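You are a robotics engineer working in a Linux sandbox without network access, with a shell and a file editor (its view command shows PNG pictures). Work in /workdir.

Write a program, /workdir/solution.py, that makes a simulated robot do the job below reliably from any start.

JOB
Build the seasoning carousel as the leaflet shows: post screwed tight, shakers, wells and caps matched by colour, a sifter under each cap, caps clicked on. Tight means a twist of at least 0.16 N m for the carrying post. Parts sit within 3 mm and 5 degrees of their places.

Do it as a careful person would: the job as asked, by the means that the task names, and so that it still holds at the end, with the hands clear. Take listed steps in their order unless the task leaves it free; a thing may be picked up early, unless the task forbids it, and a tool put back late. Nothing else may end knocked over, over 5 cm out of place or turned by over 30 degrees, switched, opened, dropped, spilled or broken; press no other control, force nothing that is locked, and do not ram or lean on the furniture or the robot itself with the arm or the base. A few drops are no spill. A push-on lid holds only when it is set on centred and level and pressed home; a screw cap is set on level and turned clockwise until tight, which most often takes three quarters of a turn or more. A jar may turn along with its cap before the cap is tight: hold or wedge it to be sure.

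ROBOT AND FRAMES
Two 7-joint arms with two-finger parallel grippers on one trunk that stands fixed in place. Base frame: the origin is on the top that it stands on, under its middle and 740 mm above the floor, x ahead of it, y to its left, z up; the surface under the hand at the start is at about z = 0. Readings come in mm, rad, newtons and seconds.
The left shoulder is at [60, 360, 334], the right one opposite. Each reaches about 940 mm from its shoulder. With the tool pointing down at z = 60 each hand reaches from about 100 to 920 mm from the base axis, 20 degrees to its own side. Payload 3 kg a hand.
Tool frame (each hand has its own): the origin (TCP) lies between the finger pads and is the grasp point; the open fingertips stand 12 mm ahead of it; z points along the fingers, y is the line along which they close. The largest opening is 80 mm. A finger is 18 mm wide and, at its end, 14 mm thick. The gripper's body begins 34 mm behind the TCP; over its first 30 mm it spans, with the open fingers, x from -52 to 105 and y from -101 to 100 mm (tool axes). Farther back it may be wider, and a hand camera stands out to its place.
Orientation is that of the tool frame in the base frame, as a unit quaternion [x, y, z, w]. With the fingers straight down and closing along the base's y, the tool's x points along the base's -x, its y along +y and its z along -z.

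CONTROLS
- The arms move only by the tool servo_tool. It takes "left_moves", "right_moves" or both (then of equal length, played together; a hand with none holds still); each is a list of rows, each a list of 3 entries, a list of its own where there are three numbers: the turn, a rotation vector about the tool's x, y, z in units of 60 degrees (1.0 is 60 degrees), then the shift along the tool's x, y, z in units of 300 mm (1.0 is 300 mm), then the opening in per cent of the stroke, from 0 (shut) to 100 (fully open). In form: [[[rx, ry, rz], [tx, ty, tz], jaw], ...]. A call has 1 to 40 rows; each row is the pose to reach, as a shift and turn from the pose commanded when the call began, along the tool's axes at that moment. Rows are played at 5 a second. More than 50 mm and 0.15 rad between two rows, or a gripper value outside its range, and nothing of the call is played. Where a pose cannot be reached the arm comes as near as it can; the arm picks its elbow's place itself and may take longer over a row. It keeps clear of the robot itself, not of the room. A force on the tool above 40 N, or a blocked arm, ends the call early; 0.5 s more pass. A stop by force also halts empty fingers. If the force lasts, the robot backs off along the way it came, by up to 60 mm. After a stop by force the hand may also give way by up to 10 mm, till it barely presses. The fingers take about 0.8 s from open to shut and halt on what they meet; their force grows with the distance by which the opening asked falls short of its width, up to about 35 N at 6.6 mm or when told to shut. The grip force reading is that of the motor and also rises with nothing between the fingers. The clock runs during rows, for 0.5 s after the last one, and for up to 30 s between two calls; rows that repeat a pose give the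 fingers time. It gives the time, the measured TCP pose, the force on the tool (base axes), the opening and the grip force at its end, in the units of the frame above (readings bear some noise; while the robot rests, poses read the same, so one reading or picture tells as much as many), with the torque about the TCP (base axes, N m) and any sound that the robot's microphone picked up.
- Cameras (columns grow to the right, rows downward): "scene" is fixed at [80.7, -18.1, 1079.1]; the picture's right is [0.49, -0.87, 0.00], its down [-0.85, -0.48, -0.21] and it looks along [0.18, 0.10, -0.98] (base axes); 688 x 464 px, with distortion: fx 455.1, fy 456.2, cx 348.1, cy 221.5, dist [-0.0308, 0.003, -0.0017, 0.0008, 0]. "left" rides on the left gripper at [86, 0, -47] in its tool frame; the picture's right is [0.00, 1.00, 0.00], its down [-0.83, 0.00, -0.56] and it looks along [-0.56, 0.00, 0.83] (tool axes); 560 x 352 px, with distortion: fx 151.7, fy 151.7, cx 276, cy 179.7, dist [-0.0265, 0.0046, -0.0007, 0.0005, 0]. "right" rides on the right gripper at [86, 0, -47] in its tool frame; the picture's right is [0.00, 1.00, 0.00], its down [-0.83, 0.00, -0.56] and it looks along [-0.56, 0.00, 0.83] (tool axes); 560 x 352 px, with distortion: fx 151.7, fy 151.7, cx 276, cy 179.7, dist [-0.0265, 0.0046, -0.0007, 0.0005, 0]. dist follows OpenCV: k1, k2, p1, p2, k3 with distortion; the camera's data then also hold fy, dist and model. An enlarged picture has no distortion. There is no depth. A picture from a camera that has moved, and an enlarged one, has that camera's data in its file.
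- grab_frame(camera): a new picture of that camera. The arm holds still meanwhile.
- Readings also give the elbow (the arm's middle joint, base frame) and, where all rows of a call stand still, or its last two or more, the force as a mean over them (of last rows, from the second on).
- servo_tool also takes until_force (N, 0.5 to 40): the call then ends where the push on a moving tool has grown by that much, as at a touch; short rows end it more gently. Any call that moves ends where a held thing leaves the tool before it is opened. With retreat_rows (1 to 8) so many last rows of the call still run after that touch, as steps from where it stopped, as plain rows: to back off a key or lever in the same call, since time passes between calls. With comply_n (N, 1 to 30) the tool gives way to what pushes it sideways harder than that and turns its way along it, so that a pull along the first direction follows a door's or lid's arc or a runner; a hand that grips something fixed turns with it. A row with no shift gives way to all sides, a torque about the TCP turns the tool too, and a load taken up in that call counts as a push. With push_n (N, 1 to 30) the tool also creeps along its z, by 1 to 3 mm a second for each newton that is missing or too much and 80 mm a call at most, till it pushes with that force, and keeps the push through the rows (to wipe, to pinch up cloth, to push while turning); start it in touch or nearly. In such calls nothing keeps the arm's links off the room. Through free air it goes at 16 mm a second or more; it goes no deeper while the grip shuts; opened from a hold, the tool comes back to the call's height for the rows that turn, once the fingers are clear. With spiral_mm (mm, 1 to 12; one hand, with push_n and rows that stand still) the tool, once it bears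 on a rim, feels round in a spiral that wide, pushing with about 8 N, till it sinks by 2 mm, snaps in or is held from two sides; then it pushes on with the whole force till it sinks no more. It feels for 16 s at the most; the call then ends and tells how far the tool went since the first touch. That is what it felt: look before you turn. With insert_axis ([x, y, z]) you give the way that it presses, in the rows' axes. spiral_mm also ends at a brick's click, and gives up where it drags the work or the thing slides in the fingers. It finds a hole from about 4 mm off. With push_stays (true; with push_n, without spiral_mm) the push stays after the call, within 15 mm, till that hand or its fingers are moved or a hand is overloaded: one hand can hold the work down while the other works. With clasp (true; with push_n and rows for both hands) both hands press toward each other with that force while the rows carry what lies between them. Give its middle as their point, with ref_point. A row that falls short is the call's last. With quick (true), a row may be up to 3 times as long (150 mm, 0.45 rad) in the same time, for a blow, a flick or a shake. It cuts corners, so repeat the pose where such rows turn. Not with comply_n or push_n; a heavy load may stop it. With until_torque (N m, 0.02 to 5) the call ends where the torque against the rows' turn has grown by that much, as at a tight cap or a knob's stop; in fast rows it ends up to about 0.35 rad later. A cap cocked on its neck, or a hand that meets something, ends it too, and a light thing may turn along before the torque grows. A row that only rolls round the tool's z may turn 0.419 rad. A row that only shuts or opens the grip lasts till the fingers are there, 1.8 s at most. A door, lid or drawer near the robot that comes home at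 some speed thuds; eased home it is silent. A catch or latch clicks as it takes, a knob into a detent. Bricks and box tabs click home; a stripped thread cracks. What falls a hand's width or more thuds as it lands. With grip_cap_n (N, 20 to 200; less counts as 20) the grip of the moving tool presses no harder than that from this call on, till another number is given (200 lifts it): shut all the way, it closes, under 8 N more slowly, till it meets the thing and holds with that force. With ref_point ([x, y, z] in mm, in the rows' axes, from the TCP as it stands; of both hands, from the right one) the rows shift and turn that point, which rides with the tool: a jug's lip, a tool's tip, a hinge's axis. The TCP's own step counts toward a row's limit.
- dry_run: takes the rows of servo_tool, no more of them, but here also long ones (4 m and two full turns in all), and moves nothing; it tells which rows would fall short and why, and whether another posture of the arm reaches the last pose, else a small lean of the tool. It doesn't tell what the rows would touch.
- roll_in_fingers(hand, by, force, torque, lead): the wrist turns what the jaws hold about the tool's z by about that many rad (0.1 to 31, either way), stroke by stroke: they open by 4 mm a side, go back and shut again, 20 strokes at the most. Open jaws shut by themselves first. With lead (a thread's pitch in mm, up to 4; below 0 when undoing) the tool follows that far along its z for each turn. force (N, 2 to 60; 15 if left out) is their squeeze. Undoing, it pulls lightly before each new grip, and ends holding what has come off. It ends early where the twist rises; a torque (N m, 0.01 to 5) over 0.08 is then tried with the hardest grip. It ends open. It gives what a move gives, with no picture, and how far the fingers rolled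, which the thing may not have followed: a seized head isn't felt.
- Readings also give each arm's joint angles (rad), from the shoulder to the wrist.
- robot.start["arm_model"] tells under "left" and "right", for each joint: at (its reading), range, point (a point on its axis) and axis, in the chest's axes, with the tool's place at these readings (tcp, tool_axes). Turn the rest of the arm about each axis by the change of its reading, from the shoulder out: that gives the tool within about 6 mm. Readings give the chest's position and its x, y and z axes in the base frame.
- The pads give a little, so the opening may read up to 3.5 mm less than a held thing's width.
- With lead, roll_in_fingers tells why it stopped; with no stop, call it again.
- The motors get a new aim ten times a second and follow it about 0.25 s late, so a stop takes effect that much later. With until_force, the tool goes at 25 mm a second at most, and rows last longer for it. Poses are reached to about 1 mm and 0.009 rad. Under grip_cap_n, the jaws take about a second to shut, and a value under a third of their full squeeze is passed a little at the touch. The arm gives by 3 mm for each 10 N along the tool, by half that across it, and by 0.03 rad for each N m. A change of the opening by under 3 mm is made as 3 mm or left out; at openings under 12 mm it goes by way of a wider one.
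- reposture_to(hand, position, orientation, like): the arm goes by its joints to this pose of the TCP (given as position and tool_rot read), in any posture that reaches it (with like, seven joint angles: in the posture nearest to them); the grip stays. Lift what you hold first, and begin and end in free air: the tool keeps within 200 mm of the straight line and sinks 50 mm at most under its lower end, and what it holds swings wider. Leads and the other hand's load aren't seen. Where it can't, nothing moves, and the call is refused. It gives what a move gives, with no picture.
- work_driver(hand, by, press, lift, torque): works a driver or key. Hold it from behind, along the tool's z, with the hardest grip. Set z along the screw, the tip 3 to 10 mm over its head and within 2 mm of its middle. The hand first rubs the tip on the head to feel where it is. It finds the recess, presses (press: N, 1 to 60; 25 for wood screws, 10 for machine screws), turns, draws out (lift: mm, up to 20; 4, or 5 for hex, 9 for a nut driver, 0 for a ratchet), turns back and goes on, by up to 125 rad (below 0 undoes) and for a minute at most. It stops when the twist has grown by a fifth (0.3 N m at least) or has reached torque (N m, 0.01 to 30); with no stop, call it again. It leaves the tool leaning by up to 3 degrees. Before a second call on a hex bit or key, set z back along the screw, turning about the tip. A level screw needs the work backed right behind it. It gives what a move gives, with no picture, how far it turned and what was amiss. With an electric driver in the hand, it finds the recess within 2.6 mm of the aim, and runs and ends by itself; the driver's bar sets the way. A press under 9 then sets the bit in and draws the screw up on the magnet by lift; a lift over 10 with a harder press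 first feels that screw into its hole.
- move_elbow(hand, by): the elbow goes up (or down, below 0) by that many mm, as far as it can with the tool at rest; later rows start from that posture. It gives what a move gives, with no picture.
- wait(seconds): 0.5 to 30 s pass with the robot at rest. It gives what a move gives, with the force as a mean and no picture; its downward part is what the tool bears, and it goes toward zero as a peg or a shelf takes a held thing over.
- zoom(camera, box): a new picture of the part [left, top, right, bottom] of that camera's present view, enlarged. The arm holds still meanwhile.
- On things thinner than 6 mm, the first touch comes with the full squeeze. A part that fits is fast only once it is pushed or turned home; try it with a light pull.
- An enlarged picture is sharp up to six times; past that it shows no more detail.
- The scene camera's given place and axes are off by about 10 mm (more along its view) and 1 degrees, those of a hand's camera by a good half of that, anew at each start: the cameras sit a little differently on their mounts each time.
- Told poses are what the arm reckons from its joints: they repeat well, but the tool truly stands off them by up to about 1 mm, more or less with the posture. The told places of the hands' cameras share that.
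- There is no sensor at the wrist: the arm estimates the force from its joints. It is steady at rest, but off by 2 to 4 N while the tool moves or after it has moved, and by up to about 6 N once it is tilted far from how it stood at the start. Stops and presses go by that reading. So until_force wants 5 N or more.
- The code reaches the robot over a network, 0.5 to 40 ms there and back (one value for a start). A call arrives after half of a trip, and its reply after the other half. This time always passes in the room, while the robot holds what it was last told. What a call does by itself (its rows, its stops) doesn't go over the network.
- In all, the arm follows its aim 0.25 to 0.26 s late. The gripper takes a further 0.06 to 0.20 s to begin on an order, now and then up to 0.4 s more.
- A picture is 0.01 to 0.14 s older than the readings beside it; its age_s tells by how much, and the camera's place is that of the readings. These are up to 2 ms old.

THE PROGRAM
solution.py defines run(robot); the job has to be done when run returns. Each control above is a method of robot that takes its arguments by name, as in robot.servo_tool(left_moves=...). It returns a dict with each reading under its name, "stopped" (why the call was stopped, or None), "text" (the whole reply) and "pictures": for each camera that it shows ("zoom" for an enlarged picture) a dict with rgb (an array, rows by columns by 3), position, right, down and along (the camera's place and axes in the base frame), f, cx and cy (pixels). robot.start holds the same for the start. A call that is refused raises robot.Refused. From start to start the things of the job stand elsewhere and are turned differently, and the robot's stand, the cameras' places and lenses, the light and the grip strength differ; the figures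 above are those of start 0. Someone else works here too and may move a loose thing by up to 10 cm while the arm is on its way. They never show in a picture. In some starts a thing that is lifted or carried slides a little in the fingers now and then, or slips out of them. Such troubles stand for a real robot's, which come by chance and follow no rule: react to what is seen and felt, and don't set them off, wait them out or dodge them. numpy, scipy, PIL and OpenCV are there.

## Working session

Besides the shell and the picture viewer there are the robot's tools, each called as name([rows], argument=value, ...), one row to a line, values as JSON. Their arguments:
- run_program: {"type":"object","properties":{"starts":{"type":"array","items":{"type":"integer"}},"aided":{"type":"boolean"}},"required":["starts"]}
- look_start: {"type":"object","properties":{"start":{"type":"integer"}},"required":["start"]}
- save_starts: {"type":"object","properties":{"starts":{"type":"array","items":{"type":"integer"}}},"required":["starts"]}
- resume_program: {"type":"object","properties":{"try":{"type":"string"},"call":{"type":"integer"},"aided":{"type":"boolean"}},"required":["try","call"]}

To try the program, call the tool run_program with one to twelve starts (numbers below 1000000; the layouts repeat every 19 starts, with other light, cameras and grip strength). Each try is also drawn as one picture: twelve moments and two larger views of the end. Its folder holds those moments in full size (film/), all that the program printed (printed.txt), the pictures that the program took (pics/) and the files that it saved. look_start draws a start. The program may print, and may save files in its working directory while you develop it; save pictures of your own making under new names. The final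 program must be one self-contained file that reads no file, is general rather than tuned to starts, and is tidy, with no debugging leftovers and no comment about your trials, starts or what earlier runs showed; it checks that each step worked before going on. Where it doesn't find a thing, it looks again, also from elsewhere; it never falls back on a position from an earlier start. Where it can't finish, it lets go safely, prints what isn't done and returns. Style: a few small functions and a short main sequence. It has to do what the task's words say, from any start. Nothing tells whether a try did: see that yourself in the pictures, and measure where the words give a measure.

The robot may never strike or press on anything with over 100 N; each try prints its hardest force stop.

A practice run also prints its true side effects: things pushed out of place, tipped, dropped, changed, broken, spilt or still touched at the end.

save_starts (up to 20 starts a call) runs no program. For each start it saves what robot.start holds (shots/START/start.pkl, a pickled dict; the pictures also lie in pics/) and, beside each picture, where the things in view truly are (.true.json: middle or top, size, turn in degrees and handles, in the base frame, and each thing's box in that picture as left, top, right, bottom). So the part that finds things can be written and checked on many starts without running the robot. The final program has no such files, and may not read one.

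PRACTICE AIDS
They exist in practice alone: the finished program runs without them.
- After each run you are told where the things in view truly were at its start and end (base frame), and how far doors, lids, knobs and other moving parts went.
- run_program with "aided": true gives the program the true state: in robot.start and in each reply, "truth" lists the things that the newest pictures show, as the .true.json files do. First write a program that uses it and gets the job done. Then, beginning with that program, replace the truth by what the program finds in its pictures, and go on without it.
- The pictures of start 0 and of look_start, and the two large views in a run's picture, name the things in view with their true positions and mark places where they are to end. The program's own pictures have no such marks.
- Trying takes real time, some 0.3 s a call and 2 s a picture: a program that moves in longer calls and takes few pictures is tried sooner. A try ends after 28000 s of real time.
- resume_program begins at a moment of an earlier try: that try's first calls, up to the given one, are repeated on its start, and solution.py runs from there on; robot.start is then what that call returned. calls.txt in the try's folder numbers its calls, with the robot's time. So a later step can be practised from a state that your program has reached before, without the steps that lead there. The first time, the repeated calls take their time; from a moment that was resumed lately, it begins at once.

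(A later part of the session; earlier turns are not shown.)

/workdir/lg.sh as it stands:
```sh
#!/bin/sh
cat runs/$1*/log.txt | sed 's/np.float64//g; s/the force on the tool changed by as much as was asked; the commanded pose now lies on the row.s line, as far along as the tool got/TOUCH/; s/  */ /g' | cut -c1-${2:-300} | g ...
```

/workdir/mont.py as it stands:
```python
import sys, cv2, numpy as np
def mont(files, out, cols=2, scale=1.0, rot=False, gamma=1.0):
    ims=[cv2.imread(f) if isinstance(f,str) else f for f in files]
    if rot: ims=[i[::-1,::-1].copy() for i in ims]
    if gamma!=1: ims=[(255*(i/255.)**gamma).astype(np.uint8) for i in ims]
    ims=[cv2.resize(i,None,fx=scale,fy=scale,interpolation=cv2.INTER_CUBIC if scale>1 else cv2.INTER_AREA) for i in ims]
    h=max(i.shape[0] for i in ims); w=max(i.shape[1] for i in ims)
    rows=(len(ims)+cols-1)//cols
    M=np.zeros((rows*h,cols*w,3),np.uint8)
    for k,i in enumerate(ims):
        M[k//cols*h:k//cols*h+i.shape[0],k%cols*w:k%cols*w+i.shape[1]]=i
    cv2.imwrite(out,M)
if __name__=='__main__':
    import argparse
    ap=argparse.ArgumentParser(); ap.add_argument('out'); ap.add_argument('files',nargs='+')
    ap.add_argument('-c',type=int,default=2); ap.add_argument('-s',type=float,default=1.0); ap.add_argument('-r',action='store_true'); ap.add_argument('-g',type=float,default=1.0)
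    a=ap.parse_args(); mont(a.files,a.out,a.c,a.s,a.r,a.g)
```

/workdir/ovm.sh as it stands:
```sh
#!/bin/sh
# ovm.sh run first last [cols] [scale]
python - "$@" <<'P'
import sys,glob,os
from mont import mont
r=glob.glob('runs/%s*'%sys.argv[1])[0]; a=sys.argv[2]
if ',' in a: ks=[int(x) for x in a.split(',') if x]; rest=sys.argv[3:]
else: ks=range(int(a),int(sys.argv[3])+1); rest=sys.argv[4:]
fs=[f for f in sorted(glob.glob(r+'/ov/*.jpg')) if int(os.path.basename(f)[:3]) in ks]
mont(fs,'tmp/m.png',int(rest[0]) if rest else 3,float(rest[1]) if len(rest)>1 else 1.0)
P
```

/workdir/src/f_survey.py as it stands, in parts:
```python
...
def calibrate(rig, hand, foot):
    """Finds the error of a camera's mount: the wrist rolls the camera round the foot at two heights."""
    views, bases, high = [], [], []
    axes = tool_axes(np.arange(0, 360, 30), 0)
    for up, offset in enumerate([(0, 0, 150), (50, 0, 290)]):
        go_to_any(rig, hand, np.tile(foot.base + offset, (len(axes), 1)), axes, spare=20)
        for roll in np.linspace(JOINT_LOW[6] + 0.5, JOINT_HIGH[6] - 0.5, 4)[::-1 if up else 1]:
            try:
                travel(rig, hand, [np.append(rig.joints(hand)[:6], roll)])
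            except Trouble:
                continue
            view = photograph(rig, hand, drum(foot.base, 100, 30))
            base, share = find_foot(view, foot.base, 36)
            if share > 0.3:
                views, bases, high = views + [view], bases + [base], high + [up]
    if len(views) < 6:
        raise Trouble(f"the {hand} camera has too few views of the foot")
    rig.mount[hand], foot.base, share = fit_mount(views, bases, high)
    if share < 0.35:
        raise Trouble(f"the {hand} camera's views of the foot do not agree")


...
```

```bash
cd /workdir; ./lg.sh 020_start1 170 | grep -v " loc .* q 0.[5-9]" | cut -d' ' -f2,4- 
```

```text
46 CAL right [-3.34 5.59 0.37] [-0.28 0.29 0. ] [ 300.37 -210.1 0. ]
87 CAL left [-3.62 4.21 13.54] [ 0.34 0.1 -0.19] [ 300.4 -210.06 0. ]
87 STEP 0 bearing 
103 SURVEY -808.0 416.0 [ 521.01 -399.63 78. ] [('turntable', 380, -425), ('yellow cap', 181, -323), ('red cap', 212, -417), ('bearing', 301, -637), ('blue cap', 158
103 PLAN bearing [ 301. -637. 0.] -> [ 300. -210. 23.] right 30 cost 2.4 15.9s
117 loc foot [ 300. -210.3 0.1] d [-0.4 -0.3 0.1] q 0.41 #3
119 hold bearing [ 7.2 0. -4.7 -9.8] at [ 327.2 -231. 157.5] q 0.35 #4
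121 lower [-0.8 0.6 36.8] w 49.8
123 hold bearing [ -6.1 -0.1 5.7 -16.2] at [ 302.2 -212.1 52.6] q 0.61 #5
124 servo_tool right {'push_n': 8, 'spiral_mm': 3, 'insert_axis': [-0.34628777266359817, -0.003201921152691606, 0.9381228737242344]} [ 298.6 -208.4 33.2] F [-0.4 1.4
127 hold bearing [ 0.2 -0.1 -2.1 11.1] at [ 299.9 -210.1 25.1] q 0.66 #6
132 STEP 1 turntable 
133 PLAN sifter [299. -87. 0.] -> [420. 152. 0.] right 0 cost 1.1 2.1s
150 hold sifter [-4.1 -0.1 1.1 2.8] at [418.8 148.1 94.4] q 0.44 #10
152 lower [ 0.4 0.4 -0.7] w 39.3
157 PLAN turntable [ 380. -425. 0.] -> [ 300. -210. 25.] right 0 cost 3.0 2.2s
180 hold turntable [ 0.3 -0.2 0.1 -0.4] at [ 300.2 -209.9 152.8] q 0.52 #14
182 lower [-0.6 -0.3 0.5] w 33.7
184 hold turntable [ 0.1 0.4 -0.2 -0.1] at [ 299.9 -210.7 25.6] q 0.39 #15
189 STEP 2 post 
190 PLAN post [ 373. -634. 0.] -> [ 300. -211. 56.] right 0 cost 1.9 1.2s
207 hold post [ 0.9 -0.3 -1. -0.5] at [ 298.4 -211.8 161.9] q 0.65 #20
209 lower [ 0.8 0.3 11.1] w 32.0
210 roll_in_fingers right {'by': 31, 'force': 20, 'torque': 0.3, 'lead': 1.25} [ 300.1 -210.1 160.5] F [ 0.1 -1. 0. ] T [-0.04 0.02 0.1 ] w 49.2 fingers rolled: 17.8
211 roll_in_fingers right {'by': 31, 'force': 20, 'torque': 0.3, 'lead': 1.25} [ 300.1 -209.9 158.5] F [ 0.2 -1.8 0. ] T [0.16 0.13 0.09] w 48.2 fingers rolled: 9.49
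213 hold post [-1.8 -0. 5.4 0.6] at [ 300.1 -210. 56.1] q 0.55 #21
218 STEP 3 shaker blue
229 PLAN blue shaker [407. 31. 0.] -> [ 240. -241. 33.] left 0 cost 1.2 1.5s
245 hold blue shaker [-0.1 0.2 0.5 0.4] at [ 240. -241.1 148.5] q 0.54 #27
247 lower [ 0.4 -0.7 -0.3] w 45.5
249 hold blue shaker [-0. -0.1 -0.1 0. ] at [ 240.9 -241.5 32.8] q 0.54 #28
254 STEP 4 shaker yellow
255 PLAN yellow shaker [361. 239. 0.] -> [ 310. -277. 33.] left -15 cost 1.5 5.1s
275 hold yellow shaker [-0.1 0.8 5.7 -9.3] at [ 325.2 -286.4 141. ] q 0.27 #33
277 lower [-0.2 0.7 -1.6] w 45.2
279 hold yellow shaker [ 0.6 -0. -2.4 4.8] at [ 311.7 -276.6 33. ] q 0.29 #34
284 STEP 5 shaker red
285 PLAN red shaker [401. -74. 0.] -> [ 366. -221. 33.] left -15 cost 0.7 3.8s
300 hold red shaker [ 0.2 0.7 4. -8.6] at [ 382.2 -212. 143.1] q 0.30 #39
302 lower [-0. -0.2 -1.1] w 45.9
304 hold red shaker [ 1.5 -0.5 -2.5 3.2] at [ 368.3 -217.4 33.4] q 0.38 #40
309 STEP 6 shaker black
310 PLAN black shaker [286. 82. 0.] -> [ 328. -150. 33.] left -15 cost 1.1 3.8s
317 !! locate black shaker [285.86 82.22 0. ] q 0.10 #43
318 !! fit_part the black shaker is not where it was
335 SURVEY -808.0 416.0 [ 526.64 -394.26 84. ] [('red cap', 212, -417), ('yellow cap', 181, -323), ('blue cap', 159, -567), ('black cap', 132, -643), ('sifter', 286,
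335 PLAN black shaker [194. 96. 0.] -> [ 328. -150. 33.] left -15 cost 1.2 3.4s
356 hold black shaker [ 0.9 0.2 2.6 -4.4] at [ 323.3 -130.8 144. ] q 0.36 #47
358 lower [ 0.8 -0.3 -2.2] w 45.2
360 hold black shaker [ 0.1 0. -0.2 -0.1] at [ 328.8 -148.5 30.7] q 0.35 #48
365 STEP 7 shaker green
366 PLAN green shaker [328. 8. 0.] -> [ 250. -166. 33.] left -15 cost 1.2 3.8s
382 hold green shaker [-1.1 -0.7 2.5 -4.9] at [ 235.3 -157.1 144.5] q 0.29 #53
384 lower [ 0.3 -0.1 -2.3] w 45.2
386 hold green shaker [ 2.4 0.9 0.7 -3.4] at [ 250.3 -163.6 29.1] q 0.29 #54
391 STEP 8 sifter blue
392 PLAN sifter [176. -31. 0.] -> [ 242. -243. 93.] left -15 cost 2.0 8.6s
409 loc blue shaker [ 243.2 -242.4 32.8] d [ 0.7 0.1 -0.2] q 0.49 #58
411 hold sifter [-1.7 0.4 0.1 1.2] at [ 260. -240.2 185.6] q 0.66 #59
413 lower [-0.3 -0.5 0.3] w 39.3
415 hold sifter [ 0.9 -0.4 -0.8 -0.3] at [ 244. -242.4 93.9] q 0.81 #60
420 STEP 9 sifter yellow
421 PLAN sifter [131. 63. 0.] -> [ 315. -275. 93.] left -15 cost 2.5 14.1s
442 hold sifter [ 0.3 0. -0.4 0.8] at [ 317.8 -254.6 186.2] q 0.77 #65
444 lower [ 0.2 -1. 0.6] w 39.3
446 hold sifter [-0.2 0.2 0. 0.4] at [ 314.8 -274.8 93.6] q 0.77 #66
451 STEP 10 sifter red
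452 PLAN sifter [421. 155. 0.] -> [ 368. -218. 93.] left 30 cost 1.7 11.5s
469 hold sifter [-0.2 -0.1 0.1 0.1] at [ 397.8 -194.7 177.7] q 0.81 #71
471 lower [ 1.1 -0.3 -0.4] w 39.3
473 hold sifter [-0. 0.1 0.1 -0.1] at [ 367.5 -216.8 92.5] q 0.77 #72
479 STEP 11 sifter black
480 PLAN sifter [286. 151. 0.] -> [ 329. -149. 93.] left 30 cost 1.8 16.7s
497 hold sifter [-0.5 -0. -0.1 0.3] at [ 362. -130.6 177.8] q 0.82 #77
499 lower [ 0.8 -0. -0.3] w 39.3
501 hold sifter [ 0.1 0.1 0.1 -0.4] at [ 329.4 -149.5 92.6] q 0.80 #78
507 STEP 12 sifter green
508 PLAN sifter [151. 190. 0.] -> [ 251. -165. 93.] right 30 cost 2.1 6.8s
527 hold sifter [ 0.2 -0.4 0.5 -0.1] at [ 260.5 -129.6 177.3] q 0.79 #83
529 lower [-0.6 0.3 0.2] w 39.3
531 hold sifter [ 0.5 -0.1 0. -1.4] at [ 251.4 -164. 93.4] q 0.80 #84
536 STEP 13 cap blue
537 PLAN blue cap [ 159. -567. 0.] -> [ 243. -242. 88.] None 4.8s
537 PLAN blue cap [ 159. -567. 0.] -> [ 340. -468. 0.] right 15 cost 1.4 3.7s
553 hold blue cap [ 0.5 -0.2 -0.7 -0.5] at [ 327.2 -484. 104.2] q 0.58 #88
555 lower [-0.4 0.1 0.5] w 49.5
560 PLAN blue cap [ 339. -468. 0.] -> [ 243. -242. 88.] left 30 cost 5.4 6.9s
584 hold blue cap [ 0. -0. 0. -0.2] at [ 243.5 -279.7 183.9] q 0.62 #93
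586 lower [ 0.2 -0.3 2.4] w 48.8
588 hold blue cap [-0.8 -0. 0.2 3.8] at [ 243.6 -243. 89.9] q 0.54 #94
589 push 0 [-0.2 -0.4 -0.3] [-1.5 -0.1 5.9] 48.8 
590 push 1 [-0.2 -0.3 -0.4] [-1.8 -0.7 7.7] 48.8 
591 push 2 [-0.7 -0.6 -1. ] [-2. -0.7 9.9] 48.8 
592 push 3 [-1. -0.9 -1.3] [-2.4 -0.6 11.4] 48.8 
593 push 4 [-0.9 -1.3 -1.8] [-3.3 -0.6 14.2] 48.8 
594 push 5 [-1.2 -2. -2.4] [-2.6 -0.3 16.2] 48.8 
595 push 6 [-1.3 -1.9 -2.5] [-3. -0.8 18.7] 48.8 
596 servo_tool left {} [ 242.1 -244.5 109.1] F [-2.9 -0.8 21.7] T [ 0.1 -0.31 -0.46] w 48.8 heard: snap
596 push 7 [-1.5 -2. -3.3] [-2.9 -0.8 21.7] 48.8 heard: snap
597 push 8 [-1.5 -2.2 -3.3] [-2.6 -0.3 22.7] 48.8 
598 push 9 [-1.3 -2.8 -3.6] [-2.7 0.8 27.1] 48.8 
599 push 10 [-1.3 -3. -3.7] [-3.1 0.1 29.2] 48.8 
600 push 11 [-1.2 -3.3 -3.9] [-3.1 0.5 31.5] 48.8 
602 hold blue cap [-1.4 -0.3 0.3 1.6] at [ 242.4 -247.5 85.2] q 0.45 #95
608 loc blue cap [ 244.2 -245.5 88.2] d [ 0.9 -3.3 0.2] q 0.43 #96
608 !! fit_part the blue cap does not sit in its seat
608 ^^^^^^^^^^^^^^^^^^^^^^^^^^^^^^
File line 1372, in persist
return
File line 1412, in g
try: = f(*a, **k)
File line 1362, in fit_part
mount(rig, kind, colour), colour)
File line 1292, in mount
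raise {part} does not sit in its seat")
the cap does not sit in its seat
```

```bash
cd /workdir && ./ovm.sh 020_start1 4,5,6,10,33,34,39,47,53,93,94,95 3
```

```text
(no output)
```

View /workdir/tmp/m.png

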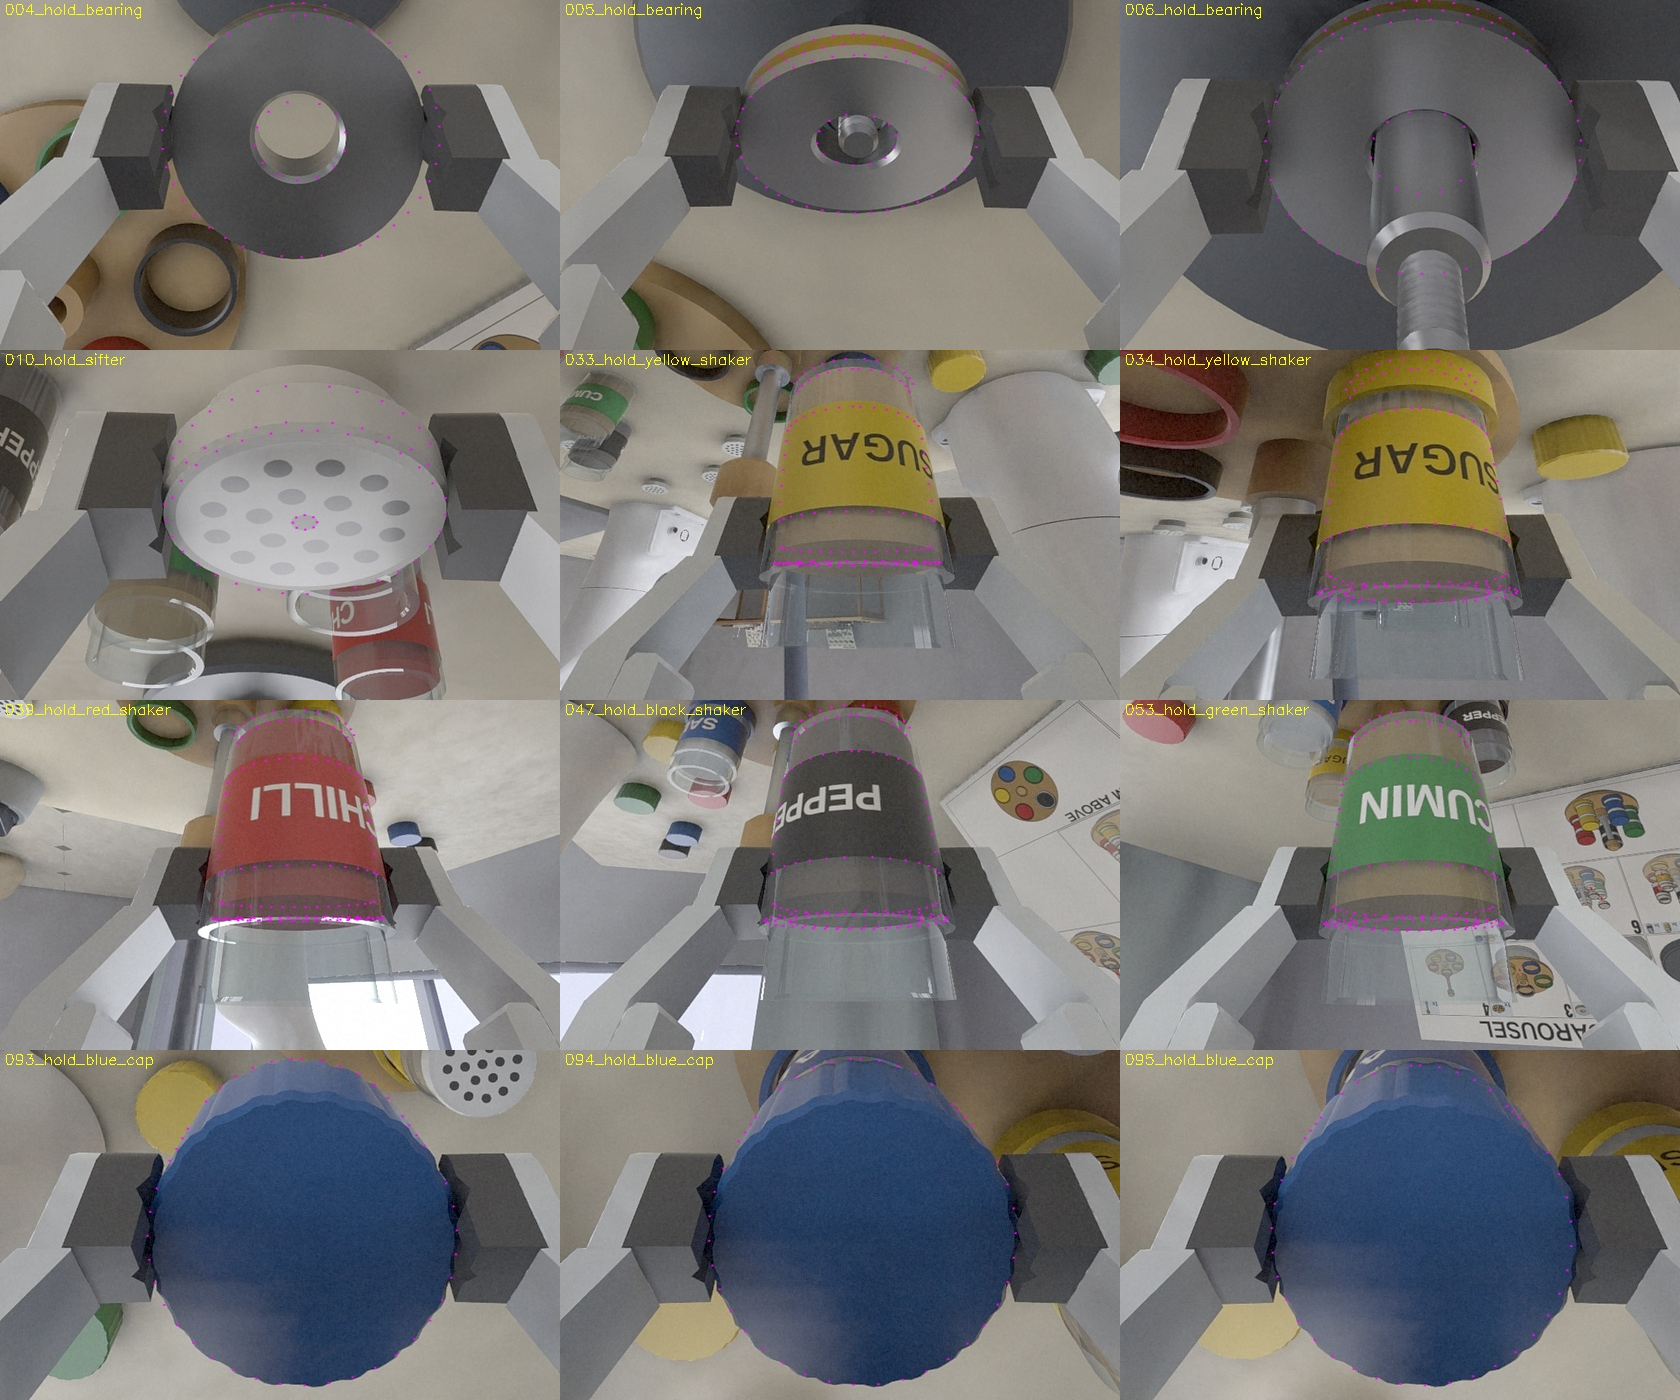

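```bash
cd /workdir && cat > lg.sh <<'E'
#!/usr/bin/env python
"""lg.sh run [width] [all]: the log without the routine lines"""
import sys,glob,re
import numpy as np
w=int(sys.argv[2]) if len(sys.argv)>2 else 200; everything=len(sys.argv)>3
for d in sorted(glob.glob('/workdir/runs/%s*'%sys.argv[1])):
    print('==',d.split('/')[-1]); step=None
    for l in open(d+'/log.txt'):
        l=re.sub(r' +',' ',l.rstrip().replace('np.float64','')).replace('[ ','[').replace(' ]',']').replace("the force on the tool changed by as much as was asked; the commanded pose now lies on the row's line, as far along as the tool got",'TOUCH')
        l=re.sub(r"'insert_axis': \[[^\]]*\]",'',l)
        m=re.match(r' ?(\d+) (\d+) (.*)',l)
        if not m:
            if 'Error' in l or 'Trouble:' in l or 'Lost:' in l or everything and not re.match(r' *[~^]',l): print(l[:w])
            continue
        n,t,l=m.groups(); v=[np.array(x.split(),float) for x in re.findall(r'\[([-\d. e+]+)\]',l)]; q=re.search(r' q ([\d.]+)',l); q=q and float(q.group(1))
        if not everything:
            if l.startswith('STEP'): step=n+' '+l; continue
            if l.startswith('CAL'): continue
            if l.startswith('SURVEY'): l='SURVEY %d'%l.count("('")
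            if l.startswith('loc') and q>0.35 and abs(v[1]).max()<3.5 and abs(v[1][2])<1.2: continue
            if l.startswith('hold') and q>0.35 and abs(v[0][:3]).max()<2 and abs(v[0][3])<3: continue
            if l.startswith('lower') and abs(v[0][:2]).max()<1.5 and abs(v[0][2])<1.5: continue
            if l.startswith('PLAN') and 'None' not in l and float(re.search(r'cost ([\d.]+)',l).group(1))<3.5: continue
            if l.startswith('roll'): l='roll '+l[l.index('fingers rolled'):] if 'fingers rolled' in l else l
            if step: print(step); step=None
        print(n,l[:w])
E
./lg.sh 020_start2 230; ./lg.sh 020_start3 230;  ./lg.sh 020_start4 330
```

```text
== 020_start2
84 STEP 0 bearing
100 SURVEY 18
121 hold bearing [6.7 -0.1 -3.7 -9.7] at [297. -211.6 30.4] q 0.40 #5
122 servo_tool right {'push_n': 8, 'spiral_mm': 3, } [297. -211.9 31.4] F [-3.6 7.4 8.4] T [-0.01 -0.12 -0.09] w 49.8 the right tool went since the first touch: [-3.5, -1.4, -0.7]
125 hold bearing [-2.5 0.1 -0.5 2.] at [295.1 -212.4 21.1] q 0.36 #6
130 !! fit_part the bearing does not sit in its seat
131 PLAN bearing [298. -212. 16.] -> [300. -210. 23.] left 30 cost 3.9 4.0s
150 hold bearing [-0.8 0.3 0.4 4.3] at [295.7 -247.9 149.1] q 0.59 #11
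154 hold bearing [-2.1 -0.3 0.6 8.8] at [297.1 -212.5 21.5] q 0.39 #12
212 STEP 2 post
233 lower [0.2 0.7 5.6] w 32.1
234 roll fingers rolled: 17.802 | strokes: 7
235 roll fingers rolled: 7.226 | strokes: 6 | stopped: the twist at the wrist rose to the torque asked for
308 STEP 5 shaker red
324 servo_tool left {} [380.5 -60.4 92.3] F [1.3 -0.7 -0.5] T [0.14 0.06 -0.34] w 23.5 stopped in row 1 (left hand): the held thing left the tool; the commanded pose is now the measured one
325 !! fit_part the red shaker is not held
342 SURVEY 13
360 hold red shaker [-0.7 0.3 4.2 -5.3] at [374.4 -177.8 142.4] q 0.33 #47
362 lower [-0.8 -0.8 5.8] w 45.8
364 hold red shaker [1.8 -0.2 -1.5 -0.1] at [358.7 -182.3 40.] q 0.32 #48
365 servo_tool left {'push_n': 8, 'spiral_mm': 3, } [359.6 -180.3 80.5] F [-1.9 -4.6 8.1] T [0.15 0.03 -0.17] w 45.6 the left tool went since the first touch: [-2.9, 1.4, -2.8]
368 hold red shaker [1.2 0. 0.7 -4.9] at [357. -181.9 27.8] q 0.29 #49
399 STEP 7 shaker green
419 hold green shaker [-1.1 0.6 4.6 -5.7] at [214.2 -197.2 142.5] q 0.23 #60
421 lower [0.9 -0.6 6.7] w 45.5
423 hold green shaker [0.6 -0. -0.8 0.8] at [230.9 -199.3 40.2] q 0.23 #61
424 servo_tool left {'push_n': 8, 'spiral_mm': 3, } [227. -199.6 80.5] F [9.8 -4.3 8.3] T [0.17 0.16 -0.25] w 45.4 the left tool went since the first touch: [2.3, -1.1, -3.3]
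427 hold green shaker [2.7 -0.4 -1.9 -2.5] at [229.9 -199.6 29.5] q 0.34 #62
433 STEP 8 sifter blue
450 hold sifter [-6.5 1. 3.5 3.8] at [267.4 -276.8 184.4] q 0.44 #67
452 lower [0. -0.6 4.2] w 39.5
454 hold sifter [-3. -0.6 1.8 1.5] at [266.6 -273.9 95.1] q 0.34 #68
459 loc sifter [267.7 -268.3 93.] d [0.8 2.2 -0.] q 0.31 #69
459 STEP 9 sifter yellow
478 hold sifter [-6.3 0.1 2.9 4.1] at [345.7 -264.8 185.2] q 0.33 #73
480 lower [1.2 -0.9 4.4] w 39.8
482 hold sifter [4.4 0. -2.1 -2.9] at [343.2 -253.6 99.9] q 0.60 #74
483 servo_tool left {'push_n': 8, 'spiral_mm': 3, } [346.2 -257. 112.6] F [0.7 0.2 1.7] T [0.01 0.06 -0.26] w 39.8 the left tool went since the first touch: [2.1, -2.6, -7.7] | stopped in row 3 (left hand): it sank and bears again, or
492 !! fit_part the sifter does not sit in its seat
508 hold sifter [-2.4 0.3 -0.8 -0.2] at [341. -280. 185.6] q 0.67 #80
517 STEP 10 sifter red
539 hold sifter [8.7 0. -3.8 -6.6] at [351.2 -181.3 100.5] q 0.46 #87
540 servo_tool left {'push_n': 8, 'spiral_mm': 3, } [358.4 -177.9 114.3] F [-1.3 -1. 9.3] T [0.22 0.12 -0.1] w 39.3 the left tool went since the first touch: [1.8, 0.3, -1.1]
543 hold sifter [-6.7 0. 3.5 2.3] at [357.6 -177.5 92.6] q 0.72 #88
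575 STEP 12 sifter green
576 PLAN sifter [109. 213. 0.] -> [231. -204. 93.] left -15 cost 3.9 5.7s
583 servo_tool left {'until_force': 12.0} [115.2 210.8 64.3] F [1.5 -2.1 0.7] T [0.22 0.05 -0.31] w 51.0 left hand out of reach, approached as far as the arm can: row 11 (row 11: the arm would meet the robot's body; short by 3.0 mm an
584 !! fit_part the left hand fell short
585 PLAN sifter [110. 213. 0.] -> [231. -204. 93.] left -15 cost 3.6 4.9s
589 servo_tool left {'until_force': 12.0} [115.7 211.1 63.2] F [1.8 -0.5 1.3] T [0.02 0.07 -0.3] w 51.0 left hand out of reach, approached as far as the arm can: row 12 (row 12: the arm would meet the robot's body; short by 7.0 mm and
590 !! fit_part the left hand fell short
591 PLAN sifter [110. 213. 0.] -> [231. -204. 93.] left -15 cost 3.6 5.8s
595 servo_tool left {'until_force': 12.0} [116.2 211.1 63.4] F [1. -1.1 2.5] T [-0.09 0.1 -0.36] w 51.0 left hand out of reach, approached as far as the arm can: row 12 (row 12: the arm would meet the robot's body; short by 7.0 mm and
596 !! fit_part the left hand fell short
596 ~^^^^^^^^^
<run_path>.Trouble: the left hand fell short
== 020_start3
87 STEP 0 bearing
104 SURVEY 18
120 hold bearing [5.8 -0.3 -4.3 -7.2] at [330.5 173.2 156.1] q 0.31 #4
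122 lower [0.5 0.1 37.5] w 51.3
124 hold bearing [-3.6 0.6 3.6 -16.9] at [303.2 190.1 56.6] q 0.75 #5
125 servo_tool right {'push_n': 8, 'spiral_mm': 3, } [301.4 188.7 63.6] F [-0.9 0.9 -0.3] T [-0.13 -0.07 -0.16] w 51.3 the right tool went since the first touch: [-1.3, -1.1, -4.7] | stopped in row 3 (right hand): it sank and bears ag
128 hold bearing [2.6 0. -1.6 -13.4] at [300.3 189.8 51.2] q 0.92 #6
144 STEP 1 turntable
158 hold turntable [-0.2 0.2 0.3 -0.9] at [300.9 190.2 152.5] q 0.29 #13
167 STEP 2 post
185 lower [-0.8 0.3 5.3] w 31.5
186 roll fingers rolled: 16.93 | strokes: 6
187 roll fingers rolled: 8.308 | strokes: 5 | stopped: the twist at the wrist rose to the torque asked for
189 hold post [-4.3 -0.4 0.8 1.] at [299.2 189.6 55.8] q 0.44 #20
194 STEP 3 shaker blue
219 hold blue shaker [-9.1 1.6 9.8 8.7] at [251.1 134.8 139.2] q 0.17 #26
219 !! fit_part the blue shaker lies askew in the fingers
223 hold blue shaker [-0.6 -0.4 7.2 -10.9] at [376.9 -1. 106.8] q 0.23 #27
225 !! lower the blue shaker is not held
226 !! fit_part the blue shaker is not held
275 SURVEY 14
275 !! fit_part no shaker was found
275 our)
<run_path>.Lost: no shaker was found
== 020_start4
86 STEP 0 bearing
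102 SURVEY 18
118 hold bearing [5.9 -0.8 -3.4 -8.3] at [329.5 172. 155.6] q 0.37 #4
120 lower [-0.6 0. 31.7] w 50.9
122 hold bearing [-7.5 0.1 3.3 -15.4] at [303.4 187.3 48.9] q 0.26 #5
123 servo_tool right {'push_n': 8, 'spiral_mm': 3, } [300.3 189.6 65.5] F [1. 1. 1.4] T [0.08 0.09 0.07] w 50.9 the right tool went since the first touch: [-0.1, -0.2, -0.1] | stopped in row 3 (right hand): it sank and bears again, or is held from two sides; the commanded pose is now the measured one
126 hold bearing [6.4 1.9 -1. -14.5] at [299.5 191.6 52.1] q 0.52 #6
133 hold bearing [-8.4 -2.2 6. 1.6] at [332.7 170.3 144.7] q 0.31 #8
135 lower [0.9 -0.6 33.5] w 49.8
137 hold bearing [2.9 -0.2 8.3 5.8] at [297.2 189.8 48.] q 0.19 #9
139 !! fit_part the bearing lies askew in the fingers
139 !! fit_part no clear way for the right arm
139 !! fit_part no clear way for the right arm
139 n put_down
<run_path>.Trouble: no clear way for the right arm
```

```bash
cd /workdir && python - <<'E'
from mont import mont
import glob
g=lambda r,ks:[glob.glob(f'runs/020_start{r}/ov/{k:03d}*.jpg')[0] for k in ks]
mont(g(3,[24,26,27])+g(2,[47,67,69])+g(2,[73,5,87]),'tmp/m.png',3)
E
./lg.sh 020_start3 200 all | sed -n '/STEP 3/,$p' | head -24; ./lg.sh 020_start2 200 all | grep -B8 -A3 "left the tool"
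```

```text
194 STEP 3 shaker blue
198 loc turntable [300.8 189.9 24.8] d [-0.6 0.2 -0.2] q 0.53 #22
198 PLAN blue shaker [416. 450. 0.] -> [253. 143. 33.] left -15 cost 1.3 3.3s
205 loc blue shaker [414.3 451.9 0.1] d [-1.7 1.9 0.1] q 0.59 #23
208 loc blue shaker [414.2 451.7 0.5] d [-0.2 -0.2 0.5] q 0.53 #24
217 loc blue well [251.2 143.1 25.3] d [-1.5 -0.3 0.3] q 0.98 #25
219 hold blue shaker [-9.1 1.6 9.8 8.7] at [251.1 134.8 139.2] q 0.17 #26
219 !! fit_part the blue shaker lies askew in the fingers
223 hold blue shaker [-0.6 -0.4 7.2 -10.9] at [376.9 -1. 106.8] q 0.23 #27
225 !! lower the blue shaker is not held
226 !! fit_part the blue shaker is not held
275 SURVEY -424.0 796.0 [528.38 67.2 546.76] [('green cap', 142, -30), ('red cap', 257, 36), ('blue cap', 177, -172), ('yellow cap', 131, 191), ('black cap', 207, -248), ('sifter', 271, 556), ('sifter', 2
275 !! fit_part no shaker was found
275 our)
 File "solution.py", line 1372, in persist
 return action(*arguments)
 File "solution.py", line 1412, in g
 try: r = f(*a, **k)
 File "solution.py", line 1362, in fit_part
 mount(rig, next_move(rig, kind, colour), colour)
 File "solution.py", line 1344, in next_move
 raise Lost(f"no {kind.name} was found")
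<run_path>.Lost: no shaker was found

299 hold yellow shaker [0.5 -0. -0.5 0.3] at [379.1 -250.3 139.6] q 0.51 #39
301 lower [0.1 0.1 -0.1] w 45.8
303 hold yellow shaker [-0.1 0.1 -0.1 0.2] at [343.7 -259.5 33.] q 0.51 #40
308 loc yellow shaker [343.3 -259.8 33.] d [-0.3 0. 0.] q 0.75 #41
308 STEP 5 shaker red
309 PLAN red shaker [380. -60. 0.] -> [358. -182. 33.] left -15 cost 1.0 3.9s
317 loc red shaker [380.1 -59.6 -0.1] d [-0.2 0.3 -0.1] q 0.75 #42
320 loc red shaker [379.7 -59.7 0.1] d [-0.3 -0.1 0.1] q 0.65 #43
324 servo_tool left {} [380.5 -60.4 92.3] F [1.3 -0.7 -0.5] T [0.14 0.06 -0.34] w 23.5 stopped in row 1 (left hand): the held thing left the tool; the commanded pose is now the measured one
325 !! fit_part the red shaker is not held
342 SURVEY -820.0 404.0 [491.19 -298.97 180.98] [('red cap', 197, -384), ('blue cap', 140, -592), ('yellow cap', 135, -230), ('green cap', 123, -483), ('black cap', 218, -703), ('sifter', 290, -63), ('sif
342 PLAN red shaker [376. -71. 0.] -> [358. -182. 33.] left -15 cost 0.9 3.9s
```

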